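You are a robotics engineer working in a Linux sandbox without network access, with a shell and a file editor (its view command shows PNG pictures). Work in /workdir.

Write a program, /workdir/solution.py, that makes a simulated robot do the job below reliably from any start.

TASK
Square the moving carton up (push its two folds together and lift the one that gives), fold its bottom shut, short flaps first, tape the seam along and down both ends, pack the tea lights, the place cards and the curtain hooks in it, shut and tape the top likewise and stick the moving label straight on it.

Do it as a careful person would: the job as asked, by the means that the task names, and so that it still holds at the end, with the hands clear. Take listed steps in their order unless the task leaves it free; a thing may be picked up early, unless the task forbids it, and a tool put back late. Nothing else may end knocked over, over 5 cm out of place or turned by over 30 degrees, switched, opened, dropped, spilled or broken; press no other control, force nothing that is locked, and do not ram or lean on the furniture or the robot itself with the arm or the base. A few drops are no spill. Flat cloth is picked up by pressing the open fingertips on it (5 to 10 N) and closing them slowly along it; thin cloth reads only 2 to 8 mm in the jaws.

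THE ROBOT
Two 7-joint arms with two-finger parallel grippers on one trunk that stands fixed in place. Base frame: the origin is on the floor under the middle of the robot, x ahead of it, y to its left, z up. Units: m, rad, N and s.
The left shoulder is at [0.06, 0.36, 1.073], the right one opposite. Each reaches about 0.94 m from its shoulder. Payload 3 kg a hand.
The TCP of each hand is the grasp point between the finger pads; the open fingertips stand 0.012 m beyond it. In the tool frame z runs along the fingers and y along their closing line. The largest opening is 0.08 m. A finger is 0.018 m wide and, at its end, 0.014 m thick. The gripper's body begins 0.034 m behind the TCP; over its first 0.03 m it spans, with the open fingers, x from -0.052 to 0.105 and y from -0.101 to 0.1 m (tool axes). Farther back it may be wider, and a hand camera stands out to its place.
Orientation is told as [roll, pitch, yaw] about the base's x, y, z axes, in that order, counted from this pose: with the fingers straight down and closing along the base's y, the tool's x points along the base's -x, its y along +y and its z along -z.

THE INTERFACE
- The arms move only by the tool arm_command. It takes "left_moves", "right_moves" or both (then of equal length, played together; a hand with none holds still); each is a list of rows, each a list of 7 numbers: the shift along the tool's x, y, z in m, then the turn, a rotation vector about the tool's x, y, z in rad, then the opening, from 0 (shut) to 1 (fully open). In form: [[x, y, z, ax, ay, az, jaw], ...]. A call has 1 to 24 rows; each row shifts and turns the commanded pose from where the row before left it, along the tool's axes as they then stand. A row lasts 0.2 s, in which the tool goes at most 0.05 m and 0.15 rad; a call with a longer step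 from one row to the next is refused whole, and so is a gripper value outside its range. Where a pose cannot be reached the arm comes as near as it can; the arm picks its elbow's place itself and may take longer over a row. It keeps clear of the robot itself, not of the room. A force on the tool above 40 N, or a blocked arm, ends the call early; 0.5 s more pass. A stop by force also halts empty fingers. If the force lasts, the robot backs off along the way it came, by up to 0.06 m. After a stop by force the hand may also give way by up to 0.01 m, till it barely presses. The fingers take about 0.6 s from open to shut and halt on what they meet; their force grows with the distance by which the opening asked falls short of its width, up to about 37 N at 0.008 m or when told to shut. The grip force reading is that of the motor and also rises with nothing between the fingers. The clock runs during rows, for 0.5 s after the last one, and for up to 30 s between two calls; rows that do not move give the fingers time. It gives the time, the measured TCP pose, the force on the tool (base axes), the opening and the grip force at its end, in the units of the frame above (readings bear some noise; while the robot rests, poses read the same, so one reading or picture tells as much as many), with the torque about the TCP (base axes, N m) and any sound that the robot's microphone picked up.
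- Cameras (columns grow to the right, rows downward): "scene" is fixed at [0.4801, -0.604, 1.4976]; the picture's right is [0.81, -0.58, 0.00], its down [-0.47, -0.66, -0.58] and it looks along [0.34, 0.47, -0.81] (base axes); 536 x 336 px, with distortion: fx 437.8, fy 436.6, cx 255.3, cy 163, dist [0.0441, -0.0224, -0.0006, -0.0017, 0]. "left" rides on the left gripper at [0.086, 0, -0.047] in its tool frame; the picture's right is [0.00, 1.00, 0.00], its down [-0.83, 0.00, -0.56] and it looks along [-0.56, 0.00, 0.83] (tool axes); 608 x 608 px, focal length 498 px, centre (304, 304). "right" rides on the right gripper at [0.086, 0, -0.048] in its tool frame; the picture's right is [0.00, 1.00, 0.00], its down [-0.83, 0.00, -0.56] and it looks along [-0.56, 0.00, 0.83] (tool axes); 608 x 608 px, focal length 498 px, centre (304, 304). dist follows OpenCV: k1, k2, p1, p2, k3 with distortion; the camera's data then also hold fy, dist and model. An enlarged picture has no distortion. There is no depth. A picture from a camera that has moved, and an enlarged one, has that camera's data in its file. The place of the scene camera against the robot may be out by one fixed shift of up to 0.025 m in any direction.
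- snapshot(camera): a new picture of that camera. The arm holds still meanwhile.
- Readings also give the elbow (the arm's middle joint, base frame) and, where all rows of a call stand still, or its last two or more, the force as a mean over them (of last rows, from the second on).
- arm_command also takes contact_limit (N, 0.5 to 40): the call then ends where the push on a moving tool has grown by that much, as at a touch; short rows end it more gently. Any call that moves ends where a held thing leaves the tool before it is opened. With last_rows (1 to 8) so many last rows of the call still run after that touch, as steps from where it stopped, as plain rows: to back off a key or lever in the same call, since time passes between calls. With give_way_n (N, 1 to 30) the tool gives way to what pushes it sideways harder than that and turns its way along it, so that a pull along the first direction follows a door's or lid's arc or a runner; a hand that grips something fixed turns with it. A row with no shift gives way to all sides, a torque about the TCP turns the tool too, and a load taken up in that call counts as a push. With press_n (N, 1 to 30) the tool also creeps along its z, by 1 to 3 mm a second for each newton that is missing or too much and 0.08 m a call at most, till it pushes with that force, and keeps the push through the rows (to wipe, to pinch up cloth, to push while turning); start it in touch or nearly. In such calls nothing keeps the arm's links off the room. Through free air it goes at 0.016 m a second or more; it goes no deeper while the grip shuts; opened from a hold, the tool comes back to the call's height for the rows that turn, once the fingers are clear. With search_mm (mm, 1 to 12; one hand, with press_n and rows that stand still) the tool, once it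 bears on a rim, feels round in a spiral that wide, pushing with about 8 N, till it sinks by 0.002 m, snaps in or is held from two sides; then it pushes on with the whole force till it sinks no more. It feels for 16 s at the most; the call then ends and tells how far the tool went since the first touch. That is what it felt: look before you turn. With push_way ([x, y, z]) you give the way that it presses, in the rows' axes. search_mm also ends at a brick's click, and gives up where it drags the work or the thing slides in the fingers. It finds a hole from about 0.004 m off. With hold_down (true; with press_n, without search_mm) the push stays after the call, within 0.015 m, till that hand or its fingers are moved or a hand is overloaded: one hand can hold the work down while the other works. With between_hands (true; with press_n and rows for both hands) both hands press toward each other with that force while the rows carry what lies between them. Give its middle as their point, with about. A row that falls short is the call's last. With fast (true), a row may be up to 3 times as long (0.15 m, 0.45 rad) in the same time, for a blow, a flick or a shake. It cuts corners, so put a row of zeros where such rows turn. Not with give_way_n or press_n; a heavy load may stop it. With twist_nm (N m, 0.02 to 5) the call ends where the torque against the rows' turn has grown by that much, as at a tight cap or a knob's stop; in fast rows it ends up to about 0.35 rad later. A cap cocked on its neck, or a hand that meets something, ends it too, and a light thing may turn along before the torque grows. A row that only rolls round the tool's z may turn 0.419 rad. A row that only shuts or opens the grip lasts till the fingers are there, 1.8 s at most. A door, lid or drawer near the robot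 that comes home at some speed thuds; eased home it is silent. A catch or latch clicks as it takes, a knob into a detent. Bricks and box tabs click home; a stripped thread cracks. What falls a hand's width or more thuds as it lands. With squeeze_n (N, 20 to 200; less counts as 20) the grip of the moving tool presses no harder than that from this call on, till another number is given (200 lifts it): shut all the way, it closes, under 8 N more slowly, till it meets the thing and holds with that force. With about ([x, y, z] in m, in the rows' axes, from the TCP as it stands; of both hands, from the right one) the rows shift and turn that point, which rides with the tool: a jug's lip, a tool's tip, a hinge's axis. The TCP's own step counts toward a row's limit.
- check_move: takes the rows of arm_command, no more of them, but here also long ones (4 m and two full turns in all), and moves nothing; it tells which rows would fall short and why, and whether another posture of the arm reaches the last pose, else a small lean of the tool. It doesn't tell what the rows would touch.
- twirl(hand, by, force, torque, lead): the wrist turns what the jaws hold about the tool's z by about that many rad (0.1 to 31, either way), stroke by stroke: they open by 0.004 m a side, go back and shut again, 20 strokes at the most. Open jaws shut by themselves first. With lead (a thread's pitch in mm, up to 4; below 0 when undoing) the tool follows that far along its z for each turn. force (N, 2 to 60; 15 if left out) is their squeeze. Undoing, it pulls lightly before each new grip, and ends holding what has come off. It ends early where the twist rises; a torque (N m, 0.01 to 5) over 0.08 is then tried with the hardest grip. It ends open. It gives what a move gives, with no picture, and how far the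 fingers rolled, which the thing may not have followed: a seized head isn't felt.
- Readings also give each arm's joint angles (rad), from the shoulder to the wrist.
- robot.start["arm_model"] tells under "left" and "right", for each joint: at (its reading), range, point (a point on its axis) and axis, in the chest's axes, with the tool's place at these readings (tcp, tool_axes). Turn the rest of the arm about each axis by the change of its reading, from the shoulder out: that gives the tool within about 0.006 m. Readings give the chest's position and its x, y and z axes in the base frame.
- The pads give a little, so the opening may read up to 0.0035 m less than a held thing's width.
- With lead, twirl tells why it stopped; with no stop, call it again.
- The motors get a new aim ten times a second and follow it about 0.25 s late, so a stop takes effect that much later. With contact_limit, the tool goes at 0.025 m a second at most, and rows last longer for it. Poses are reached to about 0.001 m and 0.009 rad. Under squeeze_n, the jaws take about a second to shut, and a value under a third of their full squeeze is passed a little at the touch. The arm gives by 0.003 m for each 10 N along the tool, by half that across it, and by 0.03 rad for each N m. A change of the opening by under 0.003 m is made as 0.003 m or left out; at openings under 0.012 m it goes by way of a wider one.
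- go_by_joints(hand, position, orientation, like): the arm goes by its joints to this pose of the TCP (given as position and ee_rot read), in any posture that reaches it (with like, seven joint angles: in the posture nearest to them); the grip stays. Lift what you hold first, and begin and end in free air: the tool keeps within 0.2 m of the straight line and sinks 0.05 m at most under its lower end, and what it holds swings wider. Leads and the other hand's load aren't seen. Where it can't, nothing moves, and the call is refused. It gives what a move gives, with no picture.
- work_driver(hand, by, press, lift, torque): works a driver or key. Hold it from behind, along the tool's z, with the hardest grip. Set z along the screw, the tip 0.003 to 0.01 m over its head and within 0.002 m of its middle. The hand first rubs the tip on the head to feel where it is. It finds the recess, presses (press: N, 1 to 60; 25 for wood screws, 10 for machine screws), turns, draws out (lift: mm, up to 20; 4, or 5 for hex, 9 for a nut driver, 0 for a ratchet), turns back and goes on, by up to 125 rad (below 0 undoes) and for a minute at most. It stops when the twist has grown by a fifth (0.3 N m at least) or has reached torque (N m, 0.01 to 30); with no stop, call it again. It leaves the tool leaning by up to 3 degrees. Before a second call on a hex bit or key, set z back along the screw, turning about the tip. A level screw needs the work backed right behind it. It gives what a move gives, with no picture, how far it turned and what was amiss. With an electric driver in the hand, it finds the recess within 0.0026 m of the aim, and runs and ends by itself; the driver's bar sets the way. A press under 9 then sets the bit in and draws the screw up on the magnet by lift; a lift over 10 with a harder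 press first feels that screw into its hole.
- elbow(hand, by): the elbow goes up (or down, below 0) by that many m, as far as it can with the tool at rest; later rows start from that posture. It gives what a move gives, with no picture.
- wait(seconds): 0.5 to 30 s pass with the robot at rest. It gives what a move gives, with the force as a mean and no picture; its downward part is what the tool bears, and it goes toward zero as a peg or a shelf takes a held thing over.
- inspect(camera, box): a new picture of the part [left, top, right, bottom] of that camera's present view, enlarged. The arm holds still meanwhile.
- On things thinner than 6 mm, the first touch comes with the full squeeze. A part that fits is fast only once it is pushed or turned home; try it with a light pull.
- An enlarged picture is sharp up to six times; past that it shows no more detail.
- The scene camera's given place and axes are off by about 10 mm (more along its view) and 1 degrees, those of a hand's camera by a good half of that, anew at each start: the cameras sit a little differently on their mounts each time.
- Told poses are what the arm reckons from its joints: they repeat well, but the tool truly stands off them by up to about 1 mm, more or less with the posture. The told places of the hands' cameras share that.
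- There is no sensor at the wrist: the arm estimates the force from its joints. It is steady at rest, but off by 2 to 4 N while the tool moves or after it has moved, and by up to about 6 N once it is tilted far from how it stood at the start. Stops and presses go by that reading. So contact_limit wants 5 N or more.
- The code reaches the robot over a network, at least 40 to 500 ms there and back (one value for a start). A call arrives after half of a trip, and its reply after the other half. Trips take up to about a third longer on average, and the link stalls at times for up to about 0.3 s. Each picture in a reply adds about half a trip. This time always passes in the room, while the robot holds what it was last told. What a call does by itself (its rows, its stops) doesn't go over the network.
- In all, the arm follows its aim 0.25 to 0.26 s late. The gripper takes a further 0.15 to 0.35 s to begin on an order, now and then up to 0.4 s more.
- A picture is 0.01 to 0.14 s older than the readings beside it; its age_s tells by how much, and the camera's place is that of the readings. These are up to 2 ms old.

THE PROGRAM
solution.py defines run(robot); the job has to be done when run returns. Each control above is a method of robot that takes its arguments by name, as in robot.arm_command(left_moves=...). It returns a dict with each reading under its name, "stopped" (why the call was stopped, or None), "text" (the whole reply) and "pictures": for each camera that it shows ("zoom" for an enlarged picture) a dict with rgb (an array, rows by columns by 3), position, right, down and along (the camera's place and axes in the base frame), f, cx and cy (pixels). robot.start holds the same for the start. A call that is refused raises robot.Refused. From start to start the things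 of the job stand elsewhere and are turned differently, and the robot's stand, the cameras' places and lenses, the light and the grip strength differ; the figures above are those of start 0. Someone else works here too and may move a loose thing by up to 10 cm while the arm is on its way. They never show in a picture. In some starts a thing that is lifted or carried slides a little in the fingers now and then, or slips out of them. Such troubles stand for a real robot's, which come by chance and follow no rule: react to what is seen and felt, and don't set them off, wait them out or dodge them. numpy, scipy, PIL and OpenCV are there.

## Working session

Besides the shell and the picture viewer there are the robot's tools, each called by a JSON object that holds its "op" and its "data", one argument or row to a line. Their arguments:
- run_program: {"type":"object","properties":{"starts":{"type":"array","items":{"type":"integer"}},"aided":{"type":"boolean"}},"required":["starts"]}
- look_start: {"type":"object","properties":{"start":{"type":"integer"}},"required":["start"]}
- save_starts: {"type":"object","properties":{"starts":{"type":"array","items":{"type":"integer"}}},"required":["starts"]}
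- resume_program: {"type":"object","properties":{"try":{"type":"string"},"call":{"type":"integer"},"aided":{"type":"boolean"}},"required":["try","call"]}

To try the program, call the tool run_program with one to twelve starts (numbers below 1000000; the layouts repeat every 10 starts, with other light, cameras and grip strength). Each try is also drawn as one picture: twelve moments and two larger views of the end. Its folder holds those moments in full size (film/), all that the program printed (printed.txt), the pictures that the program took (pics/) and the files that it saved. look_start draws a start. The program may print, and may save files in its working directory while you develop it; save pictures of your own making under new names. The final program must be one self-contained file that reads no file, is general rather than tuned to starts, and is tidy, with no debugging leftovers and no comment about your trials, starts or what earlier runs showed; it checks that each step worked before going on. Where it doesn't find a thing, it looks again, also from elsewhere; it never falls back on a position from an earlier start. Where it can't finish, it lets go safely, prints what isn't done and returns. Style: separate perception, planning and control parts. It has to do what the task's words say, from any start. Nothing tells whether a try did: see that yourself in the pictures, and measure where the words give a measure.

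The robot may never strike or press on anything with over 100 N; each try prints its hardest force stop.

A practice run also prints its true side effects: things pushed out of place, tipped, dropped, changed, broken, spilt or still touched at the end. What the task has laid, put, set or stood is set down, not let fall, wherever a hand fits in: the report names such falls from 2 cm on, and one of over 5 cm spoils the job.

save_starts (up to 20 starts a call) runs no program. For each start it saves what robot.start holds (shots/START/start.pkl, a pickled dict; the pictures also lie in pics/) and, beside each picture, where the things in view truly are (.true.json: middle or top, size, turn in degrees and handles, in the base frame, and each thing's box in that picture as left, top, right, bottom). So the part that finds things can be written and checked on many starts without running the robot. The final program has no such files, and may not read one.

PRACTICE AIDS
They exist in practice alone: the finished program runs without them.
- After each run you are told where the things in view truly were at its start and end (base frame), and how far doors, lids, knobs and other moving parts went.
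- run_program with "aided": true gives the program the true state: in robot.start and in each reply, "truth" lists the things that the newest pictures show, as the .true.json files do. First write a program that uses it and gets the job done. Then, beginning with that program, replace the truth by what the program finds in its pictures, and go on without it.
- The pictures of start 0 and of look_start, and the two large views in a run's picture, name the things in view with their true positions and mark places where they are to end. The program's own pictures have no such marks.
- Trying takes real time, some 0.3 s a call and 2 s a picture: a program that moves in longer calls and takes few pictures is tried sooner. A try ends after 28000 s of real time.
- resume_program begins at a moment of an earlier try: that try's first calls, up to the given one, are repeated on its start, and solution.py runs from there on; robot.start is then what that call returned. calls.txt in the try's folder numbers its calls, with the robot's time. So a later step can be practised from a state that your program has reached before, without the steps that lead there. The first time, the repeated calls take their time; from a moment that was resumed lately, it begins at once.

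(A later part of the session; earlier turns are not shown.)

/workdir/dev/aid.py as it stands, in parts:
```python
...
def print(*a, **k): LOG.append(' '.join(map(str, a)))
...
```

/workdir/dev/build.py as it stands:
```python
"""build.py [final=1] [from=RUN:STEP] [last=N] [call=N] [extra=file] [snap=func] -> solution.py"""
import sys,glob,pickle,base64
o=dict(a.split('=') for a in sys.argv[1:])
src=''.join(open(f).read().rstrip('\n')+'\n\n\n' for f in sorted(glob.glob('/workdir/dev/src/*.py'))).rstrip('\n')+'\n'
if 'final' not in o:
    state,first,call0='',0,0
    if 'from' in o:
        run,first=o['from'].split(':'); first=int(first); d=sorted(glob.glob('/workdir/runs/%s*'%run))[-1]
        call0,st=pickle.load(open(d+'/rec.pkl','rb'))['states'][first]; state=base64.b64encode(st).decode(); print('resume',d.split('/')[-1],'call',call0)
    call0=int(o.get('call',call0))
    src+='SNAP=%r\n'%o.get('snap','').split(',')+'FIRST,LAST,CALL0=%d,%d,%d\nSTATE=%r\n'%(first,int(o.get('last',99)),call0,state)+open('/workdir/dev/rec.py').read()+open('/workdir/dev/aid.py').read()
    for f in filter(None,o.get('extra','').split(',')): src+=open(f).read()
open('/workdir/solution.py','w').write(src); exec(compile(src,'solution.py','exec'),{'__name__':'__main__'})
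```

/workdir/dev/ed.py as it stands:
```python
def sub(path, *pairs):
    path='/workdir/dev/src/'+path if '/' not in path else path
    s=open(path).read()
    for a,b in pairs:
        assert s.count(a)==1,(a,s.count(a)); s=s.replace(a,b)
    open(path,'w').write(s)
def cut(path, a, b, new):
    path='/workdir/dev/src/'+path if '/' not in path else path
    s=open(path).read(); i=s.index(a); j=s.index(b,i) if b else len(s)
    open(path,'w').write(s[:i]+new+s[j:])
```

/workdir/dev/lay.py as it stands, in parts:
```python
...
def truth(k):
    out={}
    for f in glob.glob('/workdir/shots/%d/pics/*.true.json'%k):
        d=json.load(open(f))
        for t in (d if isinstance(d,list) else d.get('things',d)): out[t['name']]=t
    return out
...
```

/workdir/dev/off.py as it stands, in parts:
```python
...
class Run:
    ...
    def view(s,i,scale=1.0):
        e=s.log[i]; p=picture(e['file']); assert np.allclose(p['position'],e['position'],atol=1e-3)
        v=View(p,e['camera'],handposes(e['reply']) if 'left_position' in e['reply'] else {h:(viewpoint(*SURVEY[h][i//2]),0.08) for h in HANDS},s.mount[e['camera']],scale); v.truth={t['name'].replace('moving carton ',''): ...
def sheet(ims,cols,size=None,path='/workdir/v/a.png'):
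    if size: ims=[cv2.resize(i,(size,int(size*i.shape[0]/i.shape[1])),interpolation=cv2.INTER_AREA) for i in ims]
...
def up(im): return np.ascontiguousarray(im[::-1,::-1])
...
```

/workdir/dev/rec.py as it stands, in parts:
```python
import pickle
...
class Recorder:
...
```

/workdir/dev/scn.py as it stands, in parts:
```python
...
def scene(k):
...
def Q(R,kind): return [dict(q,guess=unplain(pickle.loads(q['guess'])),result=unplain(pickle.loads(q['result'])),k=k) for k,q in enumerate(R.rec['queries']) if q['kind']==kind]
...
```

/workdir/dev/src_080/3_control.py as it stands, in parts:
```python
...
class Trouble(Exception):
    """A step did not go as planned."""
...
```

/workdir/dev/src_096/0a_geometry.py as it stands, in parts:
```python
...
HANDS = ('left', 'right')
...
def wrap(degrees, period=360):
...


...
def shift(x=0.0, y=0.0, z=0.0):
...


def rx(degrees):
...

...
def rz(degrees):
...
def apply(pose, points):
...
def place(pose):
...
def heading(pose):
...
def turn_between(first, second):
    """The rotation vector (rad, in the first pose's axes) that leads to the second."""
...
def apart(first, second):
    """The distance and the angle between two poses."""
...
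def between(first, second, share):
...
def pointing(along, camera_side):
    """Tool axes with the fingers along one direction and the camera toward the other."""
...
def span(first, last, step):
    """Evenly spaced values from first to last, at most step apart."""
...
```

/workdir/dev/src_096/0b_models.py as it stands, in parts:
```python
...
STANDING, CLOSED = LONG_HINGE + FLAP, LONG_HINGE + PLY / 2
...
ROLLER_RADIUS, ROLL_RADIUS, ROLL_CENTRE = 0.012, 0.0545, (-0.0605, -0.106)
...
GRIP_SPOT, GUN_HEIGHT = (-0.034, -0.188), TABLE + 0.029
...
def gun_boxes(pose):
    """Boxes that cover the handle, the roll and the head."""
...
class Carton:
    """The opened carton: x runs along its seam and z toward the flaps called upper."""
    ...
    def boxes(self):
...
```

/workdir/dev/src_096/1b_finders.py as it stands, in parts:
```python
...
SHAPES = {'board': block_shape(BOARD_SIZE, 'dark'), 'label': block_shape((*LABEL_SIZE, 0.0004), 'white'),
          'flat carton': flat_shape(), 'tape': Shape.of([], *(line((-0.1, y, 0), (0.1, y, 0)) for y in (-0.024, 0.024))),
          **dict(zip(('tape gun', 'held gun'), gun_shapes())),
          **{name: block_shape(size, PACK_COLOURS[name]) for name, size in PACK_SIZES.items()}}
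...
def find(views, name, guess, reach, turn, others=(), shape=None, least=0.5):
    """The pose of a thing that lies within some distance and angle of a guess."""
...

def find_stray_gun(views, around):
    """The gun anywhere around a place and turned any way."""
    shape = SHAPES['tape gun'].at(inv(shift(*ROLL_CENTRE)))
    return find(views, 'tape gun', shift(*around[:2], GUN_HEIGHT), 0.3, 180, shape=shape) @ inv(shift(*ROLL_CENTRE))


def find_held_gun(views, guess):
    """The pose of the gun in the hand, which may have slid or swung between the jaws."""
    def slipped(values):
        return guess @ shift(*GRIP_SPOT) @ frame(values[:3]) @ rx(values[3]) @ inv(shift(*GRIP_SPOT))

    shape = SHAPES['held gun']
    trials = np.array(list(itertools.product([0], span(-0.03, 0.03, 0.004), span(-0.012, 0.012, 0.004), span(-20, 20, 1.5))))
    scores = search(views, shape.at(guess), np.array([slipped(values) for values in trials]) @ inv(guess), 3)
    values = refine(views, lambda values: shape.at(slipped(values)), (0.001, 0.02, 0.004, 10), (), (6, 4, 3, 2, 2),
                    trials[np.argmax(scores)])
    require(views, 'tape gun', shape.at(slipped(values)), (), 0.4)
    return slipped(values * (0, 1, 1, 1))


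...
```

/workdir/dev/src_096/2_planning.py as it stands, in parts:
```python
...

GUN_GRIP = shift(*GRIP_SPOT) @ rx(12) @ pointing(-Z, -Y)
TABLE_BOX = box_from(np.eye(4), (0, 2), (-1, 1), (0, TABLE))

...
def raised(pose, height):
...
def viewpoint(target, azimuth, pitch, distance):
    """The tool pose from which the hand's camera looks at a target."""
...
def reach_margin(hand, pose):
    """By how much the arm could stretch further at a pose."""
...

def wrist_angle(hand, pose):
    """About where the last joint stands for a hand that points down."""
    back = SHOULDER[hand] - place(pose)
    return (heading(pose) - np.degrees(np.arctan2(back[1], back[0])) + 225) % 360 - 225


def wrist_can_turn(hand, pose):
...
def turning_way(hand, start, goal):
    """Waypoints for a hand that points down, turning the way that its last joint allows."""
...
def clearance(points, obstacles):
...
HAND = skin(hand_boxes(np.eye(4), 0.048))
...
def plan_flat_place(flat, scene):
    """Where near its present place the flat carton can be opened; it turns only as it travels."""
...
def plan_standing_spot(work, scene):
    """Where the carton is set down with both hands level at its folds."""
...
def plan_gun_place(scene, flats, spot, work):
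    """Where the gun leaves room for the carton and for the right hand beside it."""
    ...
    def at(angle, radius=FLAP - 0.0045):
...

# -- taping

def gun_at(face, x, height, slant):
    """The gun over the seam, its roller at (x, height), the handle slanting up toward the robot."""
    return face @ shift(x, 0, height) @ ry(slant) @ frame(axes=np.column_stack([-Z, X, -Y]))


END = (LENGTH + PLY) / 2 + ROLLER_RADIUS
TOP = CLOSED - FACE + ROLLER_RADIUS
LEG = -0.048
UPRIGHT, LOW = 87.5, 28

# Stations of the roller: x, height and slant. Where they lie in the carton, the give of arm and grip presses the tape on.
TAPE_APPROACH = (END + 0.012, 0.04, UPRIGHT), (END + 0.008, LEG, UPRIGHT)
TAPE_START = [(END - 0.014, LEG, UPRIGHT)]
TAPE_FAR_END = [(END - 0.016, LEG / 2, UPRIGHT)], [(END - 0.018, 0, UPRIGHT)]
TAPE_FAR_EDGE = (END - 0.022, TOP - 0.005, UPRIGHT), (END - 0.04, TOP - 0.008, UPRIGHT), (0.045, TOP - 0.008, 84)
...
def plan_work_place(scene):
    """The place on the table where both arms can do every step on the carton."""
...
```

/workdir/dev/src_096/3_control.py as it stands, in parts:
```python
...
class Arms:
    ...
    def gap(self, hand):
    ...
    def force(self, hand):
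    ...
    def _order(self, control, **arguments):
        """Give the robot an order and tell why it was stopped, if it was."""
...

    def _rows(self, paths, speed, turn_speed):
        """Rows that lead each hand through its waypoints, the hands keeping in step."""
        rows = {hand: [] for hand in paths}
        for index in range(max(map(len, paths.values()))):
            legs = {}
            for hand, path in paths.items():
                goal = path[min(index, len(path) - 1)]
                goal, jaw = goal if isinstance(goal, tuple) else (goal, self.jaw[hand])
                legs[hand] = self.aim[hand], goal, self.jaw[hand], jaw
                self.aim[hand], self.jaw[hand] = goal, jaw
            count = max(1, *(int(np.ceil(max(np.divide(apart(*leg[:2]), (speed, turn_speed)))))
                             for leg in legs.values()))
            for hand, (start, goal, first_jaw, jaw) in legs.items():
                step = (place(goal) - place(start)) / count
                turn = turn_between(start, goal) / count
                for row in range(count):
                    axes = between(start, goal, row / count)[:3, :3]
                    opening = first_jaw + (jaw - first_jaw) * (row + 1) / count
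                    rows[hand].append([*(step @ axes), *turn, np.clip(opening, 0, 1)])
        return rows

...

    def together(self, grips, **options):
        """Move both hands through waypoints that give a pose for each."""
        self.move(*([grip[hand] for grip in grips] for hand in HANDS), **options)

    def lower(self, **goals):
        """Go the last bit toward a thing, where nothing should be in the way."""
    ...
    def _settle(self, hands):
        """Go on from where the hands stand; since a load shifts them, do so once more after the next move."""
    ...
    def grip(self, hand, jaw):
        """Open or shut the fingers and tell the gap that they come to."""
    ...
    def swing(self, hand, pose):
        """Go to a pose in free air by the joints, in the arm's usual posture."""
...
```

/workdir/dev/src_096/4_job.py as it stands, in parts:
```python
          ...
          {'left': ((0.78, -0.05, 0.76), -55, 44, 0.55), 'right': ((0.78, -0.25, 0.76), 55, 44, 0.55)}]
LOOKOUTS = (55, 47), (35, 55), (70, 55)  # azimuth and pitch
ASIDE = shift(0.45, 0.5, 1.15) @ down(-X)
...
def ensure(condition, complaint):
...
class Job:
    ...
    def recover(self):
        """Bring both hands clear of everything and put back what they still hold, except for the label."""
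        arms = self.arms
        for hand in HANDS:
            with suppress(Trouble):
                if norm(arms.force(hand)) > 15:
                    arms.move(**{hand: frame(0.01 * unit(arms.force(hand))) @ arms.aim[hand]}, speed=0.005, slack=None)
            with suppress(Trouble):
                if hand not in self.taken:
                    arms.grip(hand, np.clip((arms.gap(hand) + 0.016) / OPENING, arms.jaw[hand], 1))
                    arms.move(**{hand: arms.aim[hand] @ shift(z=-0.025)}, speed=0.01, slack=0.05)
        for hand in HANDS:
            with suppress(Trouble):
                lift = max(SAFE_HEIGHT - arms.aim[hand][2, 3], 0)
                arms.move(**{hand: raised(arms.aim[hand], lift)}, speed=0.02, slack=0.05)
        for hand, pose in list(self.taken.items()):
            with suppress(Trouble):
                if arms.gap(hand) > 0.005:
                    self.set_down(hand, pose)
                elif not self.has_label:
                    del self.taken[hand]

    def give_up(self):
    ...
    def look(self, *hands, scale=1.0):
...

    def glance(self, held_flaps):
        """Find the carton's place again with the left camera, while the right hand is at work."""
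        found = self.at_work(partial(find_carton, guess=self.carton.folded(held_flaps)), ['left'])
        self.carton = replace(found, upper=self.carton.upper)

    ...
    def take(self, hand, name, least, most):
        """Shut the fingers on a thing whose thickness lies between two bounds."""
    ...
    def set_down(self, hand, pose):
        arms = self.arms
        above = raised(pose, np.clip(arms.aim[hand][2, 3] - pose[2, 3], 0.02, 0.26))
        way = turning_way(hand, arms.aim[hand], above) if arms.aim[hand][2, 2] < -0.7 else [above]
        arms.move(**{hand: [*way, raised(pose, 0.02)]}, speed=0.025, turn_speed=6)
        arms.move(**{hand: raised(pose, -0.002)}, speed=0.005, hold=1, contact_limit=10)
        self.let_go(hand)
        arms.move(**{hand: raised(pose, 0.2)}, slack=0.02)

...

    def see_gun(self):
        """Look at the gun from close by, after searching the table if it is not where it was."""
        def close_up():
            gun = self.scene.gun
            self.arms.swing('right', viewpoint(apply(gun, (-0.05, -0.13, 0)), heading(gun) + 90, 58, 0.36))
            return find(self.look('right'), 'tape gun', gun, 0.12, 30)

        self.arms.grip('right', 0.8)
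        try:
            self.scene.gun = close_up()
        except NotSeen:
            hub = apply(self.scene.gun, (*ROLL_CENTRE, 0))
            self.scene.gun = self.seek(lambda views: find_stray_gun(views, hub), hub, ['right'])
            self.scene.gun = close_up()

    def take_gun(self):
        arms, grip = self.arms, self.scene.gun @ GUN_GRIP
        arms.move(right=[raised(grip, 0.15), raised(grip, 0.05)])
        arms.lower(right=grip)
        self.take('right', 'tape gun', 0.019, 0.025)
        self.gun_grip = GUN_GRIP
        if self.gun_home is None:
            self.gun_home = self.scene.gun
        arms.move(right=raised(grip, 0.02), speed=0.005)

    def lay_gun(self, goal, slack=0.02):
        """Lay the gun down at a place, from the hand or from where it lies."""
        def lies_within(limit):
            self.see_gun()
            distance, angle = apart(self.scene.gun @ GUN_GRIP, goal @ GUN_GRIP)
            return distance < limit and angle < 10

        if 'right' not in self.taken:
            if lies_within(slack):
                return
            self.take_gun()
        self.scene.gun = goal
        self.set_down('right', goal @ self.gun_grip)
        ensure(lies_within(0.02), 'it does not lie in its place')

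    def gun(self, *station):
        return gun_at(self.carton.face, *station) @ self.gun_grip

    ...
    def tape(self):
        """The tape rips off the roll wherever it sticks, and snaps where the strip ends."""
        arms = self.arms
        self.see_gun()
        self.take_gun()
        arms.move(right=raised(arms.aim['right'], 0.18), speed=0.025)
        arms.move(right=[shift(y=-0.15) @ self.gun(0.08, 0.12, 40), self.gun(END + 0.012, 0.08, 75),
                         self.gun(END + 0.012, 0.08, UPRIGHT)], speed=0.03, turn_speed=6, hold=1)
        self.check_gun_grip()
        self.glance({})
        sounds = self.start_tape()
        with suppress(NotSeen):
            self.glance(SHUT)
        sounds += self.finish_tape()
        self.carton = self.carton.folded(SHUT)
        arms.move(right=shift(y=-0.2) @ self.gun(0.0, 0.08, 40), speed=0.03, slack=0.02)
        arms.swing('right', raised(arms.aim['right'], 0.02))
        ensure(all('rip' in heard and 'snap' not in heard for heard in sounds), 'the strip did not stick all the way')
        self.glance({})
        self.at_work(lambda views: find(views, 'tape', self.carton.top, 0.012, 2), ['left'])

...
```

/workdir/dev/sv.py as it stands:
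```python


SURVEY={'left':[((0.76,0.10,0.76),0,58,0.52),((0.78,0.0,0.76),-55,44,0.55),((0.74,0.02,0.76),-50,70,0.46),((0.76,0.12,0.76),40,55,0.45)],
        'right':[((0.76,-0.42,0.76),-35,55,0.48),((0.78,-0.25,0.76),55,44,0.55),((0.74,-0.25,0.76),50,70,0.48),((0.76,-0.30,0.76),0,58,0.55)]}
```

```bash
cd /workdir; cat dev/ed.py; cat dev/scn.py; cat dev/t40.py; cat dev/ik.py | head -60; cat dev/lint.py | head -50
```

```text
def sub(path, *pairs):
    path='/workdir/dev/src/'+path if '/' not in path else path
    s=open(path).read()
    for a,b in pairs:
        assert s.count(a)==1,(a,s.count(a)); s=s.replace(a,b)
    open(path,'w').write(s)
def cut(path, a, b, new):
    path='/workdir/dev/src/'+path if '/' not in path else path
    s=open(path).read(); i=s.index(a); j=s.index(b,i) if b else len(s)
    open(path,'w').write(s[:i]+new+s[j:])
exec(open('/workdir/dev/off.py').read())
def unplain(x):
    if isinstance(x, tuple) and len(x) == 2 and isinstance(x[0], str): return globals()[x[0]](**{k: unplain(v) for k, v in x[1].items()})
    if isinstance(x, dict): return {k: unplain(v) for k, v in x.items()}
    return x
EDGE=[0.565,0.555,0.55,0.56,0.615,0.565,0.57,0.58,0.545,0.575]
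def scene(k):
    q=pickle.load(open('/workdir/runs/071_start%d/rec.pkl'%(30+k),'rb'))['queries']
    S=unplain(pickle.loads(q[0]['result'])); F=pickle.loads(q[1]['result']); return S,F
def top(im,box,col,t=1):
    c=box.corners()[:,:2]; u=np.stack([(0.35-c[:,1])*380,(1.0-c[:,0])*380],1); cv2.polylines(im,[cv2.convexHull(u.astype(np.int32))],True,col,t)
def sheetbox(F): return box_from(F,(-0.131,0.131),(-0.1915,0.1915),(0,0.008))
def canvas(S):
    im=np.full((200,440,3),255,np.uint8); r=int((1-S.table_edge)*380); im[r]=(150,150,150)
    for b in S.obstacles(): top(im,b,(0,0,0))
    return im
if __name__=='__main__' and 'scn' in sys.argv[0]:
    ims=[]
    for k in range(10):
        S,F=scene(k); im=canvas(S); top(im,sheetbox(F),(200,120,0)); G=plan_flat_place(F,S); top(im,sheetbox(G),(0,160,0))
        for h,p in flat_grip(G,0.394).items():
            for b in hand_boxes(p,0.048)[:3]: top(im,b,(0,0,255))
        cv2.putText(im,str(k),(5,20),0,0.7,(255,0,0),2); ims.append(im); print(k,round(S.table_edge,3),EDGE[k],place(F)[:2],round(heading(F)),place(S.gun)[:2],round(heading(S.gun)))
    sheet(ims,3)
ALL=[d[5:] for d in sorted(glob.glob('runs/07[18]*')+glob.glob('runs/080*'))]
def Cal(n):
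    R=Run(n)
    if os.path.exists('dev/cal/%s.pkl'%n): R.mount,R.P=pickle.load(open('dev/cal/%s.pkl'%n,'rb'))
    return R
def Q(R,kind): return [dict(q,guess=unplain(pickle.loads(q['guess'])),result=unplain(pickle.loads(q['result'])),k=k) for k,q in enumerate(R.rec['queries']) if q['kind']==kind]
def err(a,b,per=360): return '(%3.0f %3.0f %4.1f)'%(*((place(a)-place(b))[:2]*1000),wrap(heading(a)-heading(b),per))
exec(open('dev/scn.py').read())
for k in range(10):
    S,F=scene(k); old=S.table_edge
    for edge in (old, 0.605 if k==4 else 0.556):
        S.table_edge=edge
        G=plan_flat_place(F,S); W=plan_work_place(S); P=plan_standing_spot(W,S)
        g=flat_grip(G,0.394)
        s=lambda M:'(%.3f %.3f|%3.0f)'%(*place(M)[:2],heading(M))
        print(k,'edge %.3f'%edge,'flat',s(F),'->',s(G),'hands in %.3f %.3f'%(g['left'][0,3]-edge,g['right'][0,3]-edge),'m %.3f'%min(flat_margins(G,S)),'work',s(W),'spot',s(P))
import math
exec(open('/workdir/dev/t10.py').read().split("_best=")[0]); exec(open('/workdir/dev/kin.py').read())
_s=pickle.load(open('/workdir/shots/0/start.pkl','rb')); K={h:Kin(_s['arm_model'][h],np.array([0,0,1.073])) for h in HANDS}
def nat(h,M):
    S=[q for q in K[h].all(M[:3,3],M[:3,:3],n=24) if K[h].fk(q)[2][3][2]>1.05 and q[1]>-1.2 and abs(q[0])<1.6]
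    if not S: return 'none'
    mar=lambda q:np.minimum(q-K[h].lo,K[h].hi-q).min()
    q=max(S,key=mar); return '%s lim %.2f elbow %s n=%d'%(np.round(q,1),mar(q),np.round(K[h].fk(q)[2][3],2),len(S))
import ast,builtins,glob,re,symtable
src=''.join(open(f).read() for f in sorted(glob.glob('/workdir/dev/src/*.py'))); g={}; exec(src,g)
def walk(t):
    for s in t.get_symbols():
        if s.is_global() and s.is_referenced() and s.get_name() not in g and not hasattr(builtins,s.get_name()): print('undefined',s.get_name(),t.get_name())
        if t.get_type()=='function' and s.is_local() and not s.is_referenced() and s.get_name() not in('_','self','.0') and not any(s.get_name() in [x.get_name() for x in c.get_symbols()] for c in t.get_children()): print('unused local',s.get_name(),t.get_name())
    for c in t.get_children(): walk(c)
walk(symtable.symtable(src,'s','exec'))
names=[k for k in g if not k.startswith('__')]+[n.name for n in ast.walk(ast.parse(src)) if isinstance(n,ast.FunctionDef) and not n.name.startswith('__')]
print('unused',[k for k in set(names) if len(re.findall(r'\b%s\b'%k,src))<2])
for obj,cls in (('self','Job'),('arms','Arms')):
    body=src[src.index('class Job'):]
    for a in set(re.findall(r'\b%s\.(\w+)'%obj,body)):
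        if not hasattr(g[cls],a) and not re.search(r'self\.%s\b[^\n(]*='%a,src[src.index('class '+cls):]): print('no attribute',obj,a)
print('long lines',sum(len(l)>125 for l in src.splitlines()),'of',len(src.splitlines()))
```

```bash
cd /workdir; export OMP_NUM_THREADS=1 OPENBLAS_NUM_THREADS=1; cat > dev/t47.py <<'E'
exec(open('dev/off.py').read())
R=Run('085_start78')
ims=[]
for i in (37,40,41,42):
    v=R.view(i); ims.append(up(v.rgb)); print(i,v.truth.get('red tape gun'))
R=Run('092_start82')
for i in (48,49):
    v=R.view(i); ims.append(up(v.rgb)); print(i,v.truth.get('red tape gun'))
sheet(ims,3,450)
E
python3 dev/t47.py
```

```text
37 {'name': 'red tape gun', 'centre': [0.765, -0.607, 0.769], 'size': [0.307, 0.125, 0.058], 'yaw': -5.0, 'tilt': 0, 'foot_top_z': [0.74, 0.798], 'handles': [[0.671, -0.615, 0.769]]}
40 {'name': 'red tape gun', 'centre': [0.584, -0.441, 0.767], 'size': [0.307, 0.125, 0.058], 'yaw': 30.0, 'tilt': 174, 'foot_top_z': [0.721, 0.812], 'handles': [[0.494, -0.472, 0.758]]}
41 None
42 None
48 {'name': 'red tape gun', 'centre': [0.619, -0.777, 0.769], 'size': [0.307, 0.125, 0.058], 'yaw': -23.0, 'tilt': 0, 'foot_top_z': [0.74, 0.798], 'handles': [[0.526, -0.757, 0.769]]}
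49 {'name': 'red tape gun', 'centre': [0.619, -0.777, 0.769], 'size': [0.307, 0.125, 0.058], 'yaw': -23.0, 'tilt': 0, 'foot_top_z': [0.74, 0.798], 'handles': [[0.526, -0.757, 0.769]]}
```

View /workdir/v/a.png

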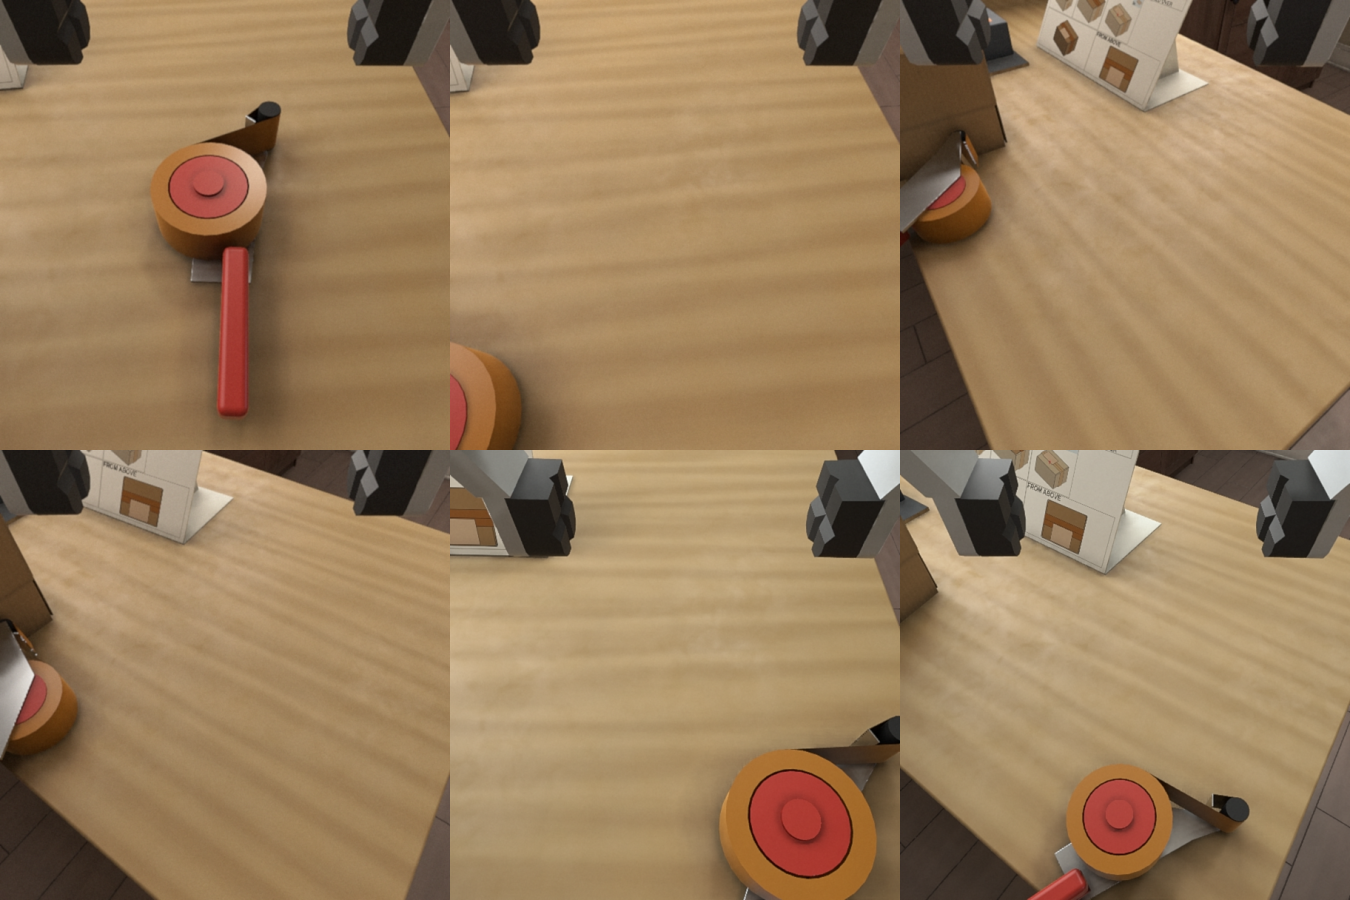

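```bash
cd /workdir; export OMP_NUM_THREADS=1 OPENBLAS_NUM_THREADS=1; cat > /tmp/e.py <<'E'
exec(open('dev/ed.py').read())
cut('3_control.py','    def _rows(self','    def together','''    def _stations(self, paths, speed, turn_speed):
        """For each hand its pose and its jaw, at first and after each row; the hands keep in step."""
        stations = {hand: [(self.aim[hand], self.jaw[hand])] for hand in paths}
        for index in range(max(map(len, paths.values()))):
            legs = {}
            for hand, path in paths.items():
                (start, jaw), goal = stations[hand][-1], path[min(index, len(path) - 1)]
                legs[hand] = (start, jaw), goal if isinstance(goal, tuple) else (goal, jaw)
            count = max(np.divide(apart(start, goal), (speed, turn_speed)).max() for (start, _), (goal, _) in legs.values())
            for hand, ((start, first_jaw), (goal, jaw)) in legs.items():
                stations[hand] += [(between(start, goal, share), first_jaw + share * (jaw - first_jaw))
                                   for share in span(0, max(count, 1), 1)[1:] / max(count, 1)]
        return stations

    def _play(self, stations, options):
        """Lead the hands through their stations in one call, and tell why it was stopped, if it was."""
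        rows = {hand + '_moves': [np.r_[place(inv(start) @ goal), turn_between(start, goal), np.clip(jaw, 0, 1)].tolist()
                                  for (start, _), (goal, jaw) in itertools.pairwise(way)] for hand, way in stations.items()}
        stopped = self._order(self.robot.arm_command, **rows, **options)
        for hand, way in stations.items():
            self.aim[hand], self.jaw[hand] = way[-1]
        return stopped

    def move(self, left=None, right=None, speed=0.045, turn_speed=8.0, hold=0, jaws=None, slack=0.005, **options):
        """Follow waypoints, each a pose or (pose, jaw); the speeds are per row.

        With a contact_limit it returns whether a touch ended the move. Any other stop raises Trouble,
        and so does a hand that strays on the way or, unless the slack is None, falls short at the end.
        """
        paths = {hand: path if isinstance(path, list) else [path]
                 for hand, path in zip(HANDS, (left, right)) if path is not None}
        for hand, jaw in (jaws or {}).items():
            self.jaw[hand] = jaw
            paths.setdefault(hand, [self.aim[hand]])
        stations = {hand: way + way[-1:] * hold for hand, way in self._stations(paths, speed, turn_speed).items()}
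        count = max(map(len, stations.values())) - 1
        for rows in np.array_split(np.arange(count), -(-count // self.ROWS_PER_CALL)):
            if rows[0]:
                self._require_arrival(paths, 0.03)
            stopped = self._play({hand: way[rows[0]:rows[-1] + 2] for hand, way in stations.items()}, options)
            if stopped:
                self._settle(HANDS)
                if 'contact_limit' in options and 'as much as was asked' in stopped:
                    return True
                raise (Slipped if 'left the tool' in stopped else Trouble)(f'the arm stopped: {stopped}')
        if 'press_n' in options:
            self._settle(paths)
        elif slack:
            self.aim.update({hand: self.pose(hand) for hand in self.adrift & paths.keys()})
            self.adrift -= paths.keys()
            self._require_arrival(paths, slack)
        return False

    def _require_arrival(self, hands, slack):
        for hand in hands:
            distance, angle = apart(self.pose(hand), self.aim[hand])
            load = norm(self.force(hand))
            if distance > slack + 0.0008 * load or angle > 600 * slack + 0.4 * load:
                self._settle(hands)
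                raise Trouble(f'the {hand} hand fell short by {distance:.3f} m and {angle:.0f} degrees')

''')
sub('1b_finders.py',
("span(-0.012, 0.012, 0.004), span(-20, 20, 1.5))))","span(-0.028, 0.012, 0.004), span(-20, 20, 1.5))))"),
("(0.001, 0.02, 0.004, 10), (), (6, 4, 3, 2, 2),","(0.001, 0.02, 0.008, 10), (), (6, 4, 3, 2, 2),"))
cut('1b_finders.py','def find_stray_gun','def find_held_gun','''def find_stray_gun(views, others):
    """The gun anywhere on the right half of the table and turned any way."""
    from_hub = inv(shift(*ROLL_CENTRE))
    return find(views, 'tape gun', shift(0.76, -0.48, GUN_HEIGHT), 0.4, 180, others, SHAPES['tape gun'].at(from_hub)) @ from_hub


''')
sub('2_planning.py',
("GUN_GRIP = shift(*GRIP_SPOT) @ rx(12) @ pointing(-Z, -Y)\n",""),
("""# -- taping

""","""# -- taping

# Grips on the gun's handle, the first being that for taping.
GUN_GRIPS = [shift(*GRIP_SPOT) @ shift(y=-back) @ rx(lean) @ pointing(-Z, -Y) @ rz(turn)
             for back in (0, 0.025) for lean in (12, 0, -15, 30) for turn in (0, 180)]
GUN_GRIP = GUN_GRIPS[0]


def can_take_gun(gun, grip, obstacles=()):
    \"\"\"Whether the right hand gets at the gun with a grip, and can lift it.\"\"\"
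    poses = [raised(gun @ grip, height) for height in span(0, 0.2, 0.05)]
    return (wrist_can_turn('right', poses[0]) and min(reach_margin('right', pose) for pose in poses) > 0.008
            and min(clearance(apply(pose, HAND), [*obstacles, *gun_boxes(gun)]) for pose in poses) > 0.004)


"""))
sub('4_job.py',
("LOOKOUTS = (55, 47)","GUN_SEARCH = ((0.70, -0.62, 0.76), 0, 65, 0.56), ((0.72, -0.42, 0.76), 30, 65, 0.56), ((0.84, -0.32, 0.76), 70, 58, 0.56)\nLOOKOUTS = (55, 47)"),
("""                if arms.gap(hand) > 0.005:
                    self.set_down(hand, pose)
""","""                if arms.gap(hand) > 0.005:
                    if hand == 'right' and not points_down(arms.aim[hand]):
                        self.withdraw_gun()
                    self.set_down(hand, pose)
"""),
("""        above = raised(pose, np.clip(arms.aim[hand][2, 3] - pose[2, 3], 0.02, 0.26))
        way = turning_way(hand, arms.aim[hand], above) if arms.aim[hand][2, 2] < -0.7 else [above]
        arms.move(**{hand: [*way, raised(pose, 0.02)]}, speed=0.025, turn_speed=6)
""","""        height = np.clip(arms.aim[hand][2, 3] - pose[2, 3], 0.02, 0.26)
        way = turning_way(hand, arms.aim[hand], raised(pose, height)) if points_down(arms.aim[hand]) else [raised(pose, height)]
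        arms.move(**{hand: [*way, raised(pose, min(height, 0.03))]}, speed=0.025, turn_speed=6)
"""),
("""        self.see_gun()
        self.take_gun()
        arms.move(right=raised(arms.aim['right'], 0.18), speed=0.025)
""","""        self.see_gun()
        if apart(self.scene.gun, self.gun_aside)[1] > 45 or not can_take_gun(self.scene.gun, GUN_GRIP, self.carton.boxes()):
            self.lay_gun(self.gun_aside)
        self.take_gun(GUN_GRIP)
        arms.move(right=raised(arms.aim['right'], 0.18), speed=0.025)
"""),
("""        arms.move(right=shift(y=-0.2) @ self.gun(0.0, 0.08, 40), speed=0.03, slack=0.02)
        arms.swing('right', raised(arms.aim['right'], 0.02))
""","""        self.withdraw_gun()
"""),
("""    # -- taping

""","""    def withdraw_gun(self):
        \"\"\"Lift the gun off the carton and bring it out to the right, the arm in its usual posture.\"\"\"
        arms = self.arms
        height = place(inv(self.carton.face) @ arms.aim['right'] @ inv(self.gun_grip))[2]
        arms.move(right=[raised(arms.aim['right'], max(0.08 - height, 0)), shift(y=-0.2) @ self.gun(0.0, 0.09, 40)],
                  speed=0.03, slack=0.02)
        arms.swing('right', raised(arms.aim['right'], 0.02))

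    # -- taping

"""))
cut('4_job.py','    def see_gun','    def gun(self','''    def see_gun(self):
        """Look at the gun from close by, after searching the table if it is not where it was."""
        def close_up():
            gun = self.scene.gun
            self.arms.swing('right', viewpoint(apply(gun, (-0.05, -0.13, 0)), wrap(heading(gun) + 90, 180), 58, 0.36))
            return find(self.look('right'), 'tape gun', gun, 0.12, 30)

        self.arms.grip('right', 0.8)
        try:
            self.scene.gun = close_up()
        except (NotSeen, OutOfReach):
            views = []
            for target, azimuth, pitch, distance in GUN_SEARCH:
                self.arms.swing('right', viewpoint(target, azimuth - 4 * self.failures, pitch, distance))
                views += self.look('right')
            self.scene.gun = find_stray_gun(views, self.carton_boxes())
            with suppress(OutOfReach):
                self.scene.gun = close_up()

    def take_gun(self, grip):
        arms, pose = self.arms, self.scene.gun @ grip
        arms.move(right=[*turning_way('right', arms.aim['right'], raised(pose, 0.22)), raised(pose, 0.05)])
        arms.lower(right=pose)
        self.take('right', 'tape gun', 0.019, 0.025)
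        self.gun_grip = grip
        if self.gun_home is None:
            self.gun_home = self.scene.gun
        arms.move(right=raised(pose, 0.02), speed=0.005)

    def lay_gun(self, goal, slack=0.02):
        """Lay the gun down at a place, from the hand or from where it lies."""
        def lies_within(limit):
            self.see_gun()
            distance, angle = apart(self.scene.gun @ GUN_GRIP, goal @ GUN_GRIP)
            return distance < limit and angle < 10

        if 'right' not in self.taken:
            if lies_within(slack):
                return
            grips = [grip for grip in GUN_GRIPS
                     if can_take_gun(self.scene.gun, grip, self.carton_boxes()) and can_take_gun(goal, grip)]
            ensure(grips, 'the hand cannot get at the gun')
            self.take_gun(grips[0])
            if self.carton:
                self.arms.move(right=raised(self.arms.aim['right'], 0.23), speed=0.025, slack=0.02)
        self.scene.gun = goal
        self.set_down('right', goal @ self.gun_grip)
        ensure(lies_within(0.02), 'it does not lie in its place')

''')
sub('4_job.py',("""    def glance(self""","""    def carton_boxes(self):
        return self.carton.boxes() if self.carton else []

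    def glance(self"""))
sub('2_planning.py',("def wrist_angle(","def points_down(pose):\n    return pose[2, 2] < -0.7\n\n\ndef wrist_angle("))
E
python3 /tmp/e.py; python3 dev/lint.py | grep -v 'top\|unused local'; cat > dev/t47.py <<'E'
exec(open('dev/scn.py').read())
for k in range(10):
    S,F=scene(k); S.table_edge=0.605 if k==4 else 0.556
    G=plan_flat_place(F,S); W=plan_work_place(S); P=plan_standing_spot(W,S); A=plan_gun_place(S,[F,G],P,W)
    C=Carton(W@shift(z=STANDING))
    f=lambda g:'(%.3f %.3f|%3.0f) reach %.3f wrist %.0f cl %.3f %s'%(*place(g@GUN_GRIP)[:2],heading(g)+90,min(reach_margin('right',raised(g@GUN_GRIP,h)) for h in (0,0.2)),wrist_angle('right',g@GUN_GRIP),clearance(apply(g@GUN_GRIP,HAND),C.boxes()),''.join('%d'%can_take_gun(g,x) for x in GUN_GRIPS))
    print(k,f(S.gun),'->',f(A))
print(clearance(apply(GUN_GRIP,HAND),gun_boxes(np.eye(4))))
E
python3 dev/t47.py
```

```text
unused ['run']
long lines 7 of 2022
0 (0.702 -0.518|-11) reach 0.175 wrist 3 cl 0.050 1111000011110000 -> (0.702 -0.568|-11) reach 0.161 wrist 7 cl 0.050 1111000011110000
1 (0.711 -0.550|-28) reach 0.158 wrist -12 cl 0.050 1111000011110000 -> (0.671 -0.650|-28) reach 0.160 wrist -3 cl 0.050 1111000011110000
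2 (0.731 -0.652|  0) reach 0.103 wrist 24 cl 0.050 1111000011110000 -> (0.731 -0.702|  0) reach 0.081 wrist 27 cl 0.050 1111000011110000
3 (0.685 -0.575| -6) reach 0.174 wrist 13 cl 0.050 1111000011110000 -> (0.685 -0.665| -6) reach 0.139 wrist 20 cl 0.050 1111000011110000
4 (0.760 -0.669|  7) reach 0.067 wrist 31 cl 0.050 1111000011110000 -> (0.760 -0.699|  7) reach 0.054 wrist 33 cl 0.050 1111000011110000
5 (0.700 -0.441|-24) reach 0.189 wrist -17 cl 0.023 1010000010100000 -> (0.700 -0.531|-24) reach 0.174 wrist -9 cl 0.050 1111000011110000
6 (0.732 -0.525| 10) reach 0.141 wrist 24 cl 0.050 1111000011110000 -> (0.732 -0.675| 10) reach 0.088 wrist 35 cl 0.050 1111000011110000
7 (0.716 -0.648| 22) reach 0.109 wrist 46 cl 0.050 1111000011110000 -> (0.716 -0.748| 22) reach 0.061 wrist 53 cl 0.050 1111000011110000
8 (0.720 -0.595| -6) reach 0.135 wrist 14 cl 0.050 1111000011110000 -> (0.720 -0.615| -6) reach 0.128 wrist 15 cl 0.050 1111000011110000
9 (0.733 -0.508| 13) reach 0.144 wrist 25 cl 0.050 1111000011110000 -> (0.733 -0.618| 13) reach 0.110 wrist 34 cl 0.050 1111000011110000
0.008131529352090657
```

```bash
cd /workdir; export OMP_NUM_THREADS=1 OPENBLAS_NUM_THREADS=1; python3 - <<'E'
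exec(open('dev/ed.py').read())
sub('2_planning.py',("for lean in (12, 0, -15, 30) for turn","for lean in (12, 0) for turn"))
E
cat > dev/t48.py <<'E'
exec(open('dev/scn.py').read())
for n in sys.argv[1:]:
  for d in sorted(glob.glob('runs/%s*'%n)):
    R=Run(d[5:])
    for q in Q(R,'held'):
        g=q['guess']; f=lambda G: 'None' if G is None else '%s %.1f'%(np.round(place(inv(g)@G)*1000,1)[1:],np.degrees(turn_between(g,G))[0])
        t=time.time()
        try: G=find_held_gun([R.view(q['views'][0])],g)
        except NotSeen: G=None
        print(d[5:],'new',f(G),'old',f(q['found']),'true',f(q['result']),'%.1fs'%(time.time()-t))
E
python3 dev/t48.py 096 092
```

```text
096_start53 new [ 0.4 -1.8] -0.1 old [ 0.4 -1.8] -0.1 true [-0.2 -1.8] 0.0 0.2s
096_start53 new [-0.6 -0.2] 0.0 old [-0.7 -0.2] 0.0 true [-0.2 -1.6] -0.2 0.2s
096_start82 new [ -7.3 -23.4] -0.4 old None true [ -6.3 -24.2] -0.3 0.2s
096_start84 new [ 0.3 -0.4] 0.2 old [ 0.3 -0.4] 0.2 true [ 0.5 -0.8] 0.1 0.2s
096_start84 new [0.9 0.2] 0.3 old [0.9 0.1] 0.3 true [ 1.1 -0.9] 0.1 0.2s
096_start85 new [-2.2 -1. ] -0.0 old [-2.2 -1. ] -0.0 true [-1.6 -0.8] 0.1 0.2s
096_start85 new [-1.9 -0.9] 0.1 old [-1.9 -0.9] 0.1 true [-1.9 -0.4] 0.3 0.2s
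096_start88 new [-2.1 -0.1] -0.2 old [-2.1 -0.1] -0.2 true [-1.1 -0.4] 0.1 0.2s
096_start88 new [-1.8  1.7] 0.3 old [-1.9  1.6] 0.3 true [-1.4 -0.1] 0.2 0.2s
096_start89 new [0.7 0.4] 0.1 old [0.7 0.4] 0.1 true [ 0.6 -0.3] -0.3 0.2s
096_start89 new [ 0.1 -1.1] -0.2 old [ 0.  -1.1] -0.2 true [ 0.4 -0.1] -0.1 0.2s
096_start96 new [-0.6  2.1] 0.5 old [-0.6  2.2] 0.5 true [-1.2  1.6] 0.5 0.2s
096_start96 new [0. 1.] 0.2 old [0. 1.] 0.2 true [-1.   0.1] 0.2 0.2s
096_start97 new [-1.   1.7] 0.3 old [-1.   1.7] 0.3 true [-0.5  0.8] 0.4 0.2s
096_start97 new [-0.9 -0.7] -0.1 old [-1.  -0.7] -0.1 true [-0.3 -0.8] 0.2 0.2s
092_start50 new [-1.3 -1.4] -0.4 old [-1.3 -1.4] -0.4 true [-0.1 -0.2] -0.2 0.2s
092_start50 new [-0.9 -2.6] -0.5 old [-1.  -2.6] -0.5 true [ 0.  -0.5] -0.2 0.2s
092_start50 new [-0.1 -2.3] -0.5 old [-0.1 -2.3] -0.5 true [0.5 0.1] -0.0 0.2s
092_start50 new [-0.1 -3. ] -0.6 old [-0.2 -3. ] -0.6 true [ 0.7 -2.6] -0.8 0.2s
092_start50 new [-0.2 -2.4] -0.5 old [-0.2 -2.4] -0.5 true [ 0.6 -2.7] -0.7 0.2s
092_start50 new [-0.1 -2. ] -0.4 old [-0.1 -2. ] -0.4 true [ 0.7 -2.5] -0.8 0.2s
092_start53 new [ 0.1 -1. ] -0.2 old [ 0.1 -0.9] -0.2 true [ 0.2 -2.4] -0.5 0.2s
092_start53 new [-0.4 -2.8] -0.5 old [-0.4 -2.8] -0.5 true [-0.4 -3.2] -0.5 0.2s
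092_start53 new [-0.7 -1.3] -0.0 old [-0.7 -1.3] -0.0 true [-0.3 -1.3] 0.1 0.2s
092_start53 new [-0.1 -2. ] -0.4 old [-0.1 -2. ] -0.4 true [-0.  -0.9] 0.1 0.2s
092_start53 new [-0.1 -0.4] -0.0 old [-0.1 -0.4] 0.0 true [ 0.3 -0.5] 0.2 0.2s
092_start53 new [-0.4 -1.5] -0.2 old [-0.4 -1.5] -0.2 true [-0.4 -1.4] 0.1 0.2s
092_start53 new [-0.7 -2.4] -0.4 old [-0.7 -2.4] -0.4 true [-0.4 -3.2] -0.4 0.2s
092_start81 new [1.  0.1] -0.1 old [1.  0.1] -0.1 true [ 1.3 -0.1] 0.2 0.2s
092_start81 new [0.6 0.2] -0.0 old [0.6 0.2] -0.0 true [ 0.9 -1.4] -0.2 0.2s
092_start81 new [ 1.  -0.5] -0.3 old [ 0.9 -0.5] -0.3 true [ 0.9 -2.2] -0.5 0.2s
092_start81 new [ 0.3 -0.3] -0.2 old [ 0.3 -0.3] -0.2 true [ 0.6 -3.2] -0.7 0.2s
092_start81 new [1.1 0. ] -0.2 old [1.1 0. ] -0.2 true [ 1.6 -1.9] -0.4 0.2s
092_start81 new [0.4 0.6] 0.0 old [0.5 0.6] 0.0 true [ 0.8 -1.3] -0.2 0.2s
092_start81 new [ 1.1 -0.4] -0.4 old [ 1.1 -0.4] -0.3 true [ 1.2 -1.1] -0.1 0.2s
092_start81 new [ 0.  -0.1] -0.1 old [ 0.1 -0.1] -0.1 true [ 0.1 -2.1] -0.4 0.2s
092_start82 new [-3.5  0.2] 0.1 old [-3.5  0.2] 0.1 true [-2.5 -1. ] 0.1 0.2s
092_start82 new [-2.8 -0.2] 0.1 old [-2.8 -0.2] 0.1 true [-2.5 -2. ] -0.1 0.2s
092_start82 new [-2.3  1.2] 0.3 old [-2.3  1.1] 0.3 true [-1.5 -1.2] -0.3 0.2s
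092_start84 new [1.1 0.7] 0.4 old [1.1 0.7] 0.4 true [1.5 0.8] 0.4 0.2s
092_start85 new [-1.9 -1.8] -0.0 old [-1.8 -1.7] -0.1 true [-1.9 -0.6] 0.3 0.2s
092_start85 new [-2.  -0.7] 0.3 old [-2.1 -0.7] 0.3 true [-1.6 -1.8] -0.0 0.2s
092_start85 new [-1.4 -1.2] -0.0 old [-1.4 -1.2] -0.0 true [-0.6 -3.5] -0.7 0.2s
092_start85 new [-1.8 -1.4] -0.0 old [-1.8 -1.4] -0.0 true [-1.2 -3.8] -0.6 0.2s
092_start86 new [-1.5 -1. ] -0.1 old [-1.5 -1. ] -0.1 true [-1.9  0.1] 0.3 0.2s
092_start86 new [-1.2 -1.6] -0.3 old [-1.2 -1.6] -0.3 true [-1.8 -3.4] -0.7 0.2s
092_start86 new [-1.3 -1. ] -0.1 old [-1.3 -1. ] -0.1 true [-1.6 -1.6] -0.1 0.2s
092_start86 new [-0.9 -1.4] -0.1 old [-0.9 -1.4] -0.1 true [-1.4 -2.4] -0.3 0.2s
092_start86 new [-1.9 -6.6] -1.7 old [-1.9 -6.6] -1.7 true [-2.1 -8.6] -2.3 0.2s
092_start86 new [-0.9 -1.6] -0.1 old [-0.9 -1.6] -0.1 true [-1.2 -4.1] -0.8 0.2s
092_start87 new [-1.3  2.6] 0.3 old [-1.3  2.6] 0.3 true [ 0.4 -0.5] -0.1 0.2s
092_start87 new [-0.3  3.7] 0.7 old [-0.3  3.7] 0.8 true [0.8 0. ] 0.2 0.2s
092_start87 new [-0.7  2.9] 0.5 old [-0.7  2.9] 0.5 true [ 0.2 -2. ] -0.5 0.2s
092_start87 new [-0.7  3.4] 0.6 old [-0.6  3.5] 0.7 true [ 0.3 -0.2] 0.1 0.2s
092_start87 new [-0.1  3.3] 0.6 old [-0.1  3.3] 0.7 true [ 0.4 -0.5] 0.0 0.2s
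```

```bash
cd /workdir; python3 dev/build.py from=096_start82:8 last=10
```

```text
resume 096_start82 call 133
```

{"op": "resume_program", "data": {
  "try": "096_start82",
  "call": 133,
  "aided": true
}}

```text
start 82: the program ran to its end; ended at 558 s after 80 calls; force stops 0; side effects: none; picture: runs/097_start82/film.png
truly, at the start (base frame, m): moving carton middle [0.755, -0.23, 0.742], turned -90.0 degrees; tea lights middle [0.65, -0.03, 0.77], turned -8.0 degrees; moving carton inside top [0.71, -0.23, 0.823], turned -90.0 degrees; place cards middle [0.63, 0.09, 0.764], turned -94.0 degrees; curtain hooks middle [0.715, 0.085, 0.766], turned -85.0 degrees; moving label middle [0.845, 0.035, 0.824], turned -90.0 degrees; moving carton back bottom flap middle [0.664, -0.39, 0.751], turned to 0.0 degrees (shut 90.0, open 0.0); moving carton right bottom flap middle [0.667, -0.42, 0.745], turned to -0.0 degrees (shut 90.0, open 0.0); moving carton front bottom flap middle [0.664, -0.23, 0.742], turned to 0.0 degrees (shut 90.0, open 0.0); moving carton left bottom flap middle [0.667, -0.2, 0.748], turned to 0.0 degrees (shut 90.0, open 0.0); moving carton back wall middle [0.755, -0.39, 0.751], turned to 178.0 degrees (shut 90.0, open 0.0); moving carton right wall middle [0.755, -0.421, 0.745], turned to 2.0 degrees (shut 90.0, open 0.0); moving carton left wall middle [0.755, -0.2, 0.748], turned to 2.0 degrees (shut 90.0, open 0.0); moving carton back top flap middle [0.846, -0.39, 0.751], turned to 0.0 degrees (shut 90.0, open 0.0); black felt board middle [0.765, 0.045, 0.744], turned -90.0 degrees; moving carton right top flap middle [0.842, -0.42, 0.745], turned to -0.0 degrees (shut 90.0, open 0.0)
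truly, at the end (base frame, m): moving carton middle [0.649, -0.16, 0.871], turned 176.0 degrees; tea lights middle [0.65, -0.03, 0.77], turned -8.0 degrees; moving carton inside top [0.644, -0.241, 0.916], turned 176.0 degrees; place cards middle [0.63, 0.09, 0.764], turned -94.0 degrees; curtain hooks middle [0.715, 0.085, 0.766], turned -85.0 degrees; moving label middle [0.845, 0.035, 0.824], turned -90.0 degrees; red tape gun middle [0.777, -0.691, 0.769], turned 0.0 degrees; moving carton front bottom flap middle [0.647, -0.2, 0.922], turned to 90.3 degrees (shut 90.0, open 0.0); moving carton right bottom flap middle [0.576, -0.235, 0.918], turned to 90.0 degrees (shut 90.0, open 0.0); moving carton right wall middle [0.535, -0.234, 0.871], turned to 91.9 degrees (shut 90.0, open 0.0); moving carton back wall middle [0.644, -0.323, 0.871], turned to 88.1 degrees (shut 90.0, open 0.0); moving carton back bottom flap middle [0.647, -0.283, 0.922], turned to 90.2 degrees (shut 90.0, open 0.0); moving carton left bottom flap middle [0.718, -0.248, 0.918], turned to 90.0 degrees (shut 90.0, open 0.0); moving carton back top flap middle [0.644, -0.323, 0.78], turned to 1.0 degrees (shut 90.0, open 0.0)
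truly, parts that move: moving carton back bottom flap turns from 90 (shut) to 0 (open) degrees: 0 at the start, -4.7 to 90.3 on the way, 90.2 at the end; moving carton right bottom flap turns from 90 (shut) to 0 (open) degrees: -0 at the start, -0 to 97.1 on the way, 90 at the end; moving carton front bottom flap turns from 90 (shut) to 0 (open) degrees: 0 at the start, -0.5 to 90.3 on the way, 90.3 at the end; moving carton left bottom flap turns from 90 (shut) to 0 (open) degrees: 0 at the start, 0 to 98.1 on the way, 90 at the end; moving carton back wall turns from 90 (shut) to 0 (open) degrees: 178 at the start, 45 to 178 on the way, 88.1 at the end; moving carton right wall turns from 90 (shut) to 0 (open) degrees: 2 at the start, 2 to 135 on the way, 91.9 at the end; moving carton left wall turns from 90 (shut) to 0 (open) degrees: 2 at the start, 2 to 135 on the way, 91.9 at the end; moving carton back top flap turns from 90 (shut) to 0 (open) degrees: 0 at the start, -0.3 to 4.8 on the way, 1 at the end
OK | Could not tape the bottom: the gun has slid too far in the fingers
```

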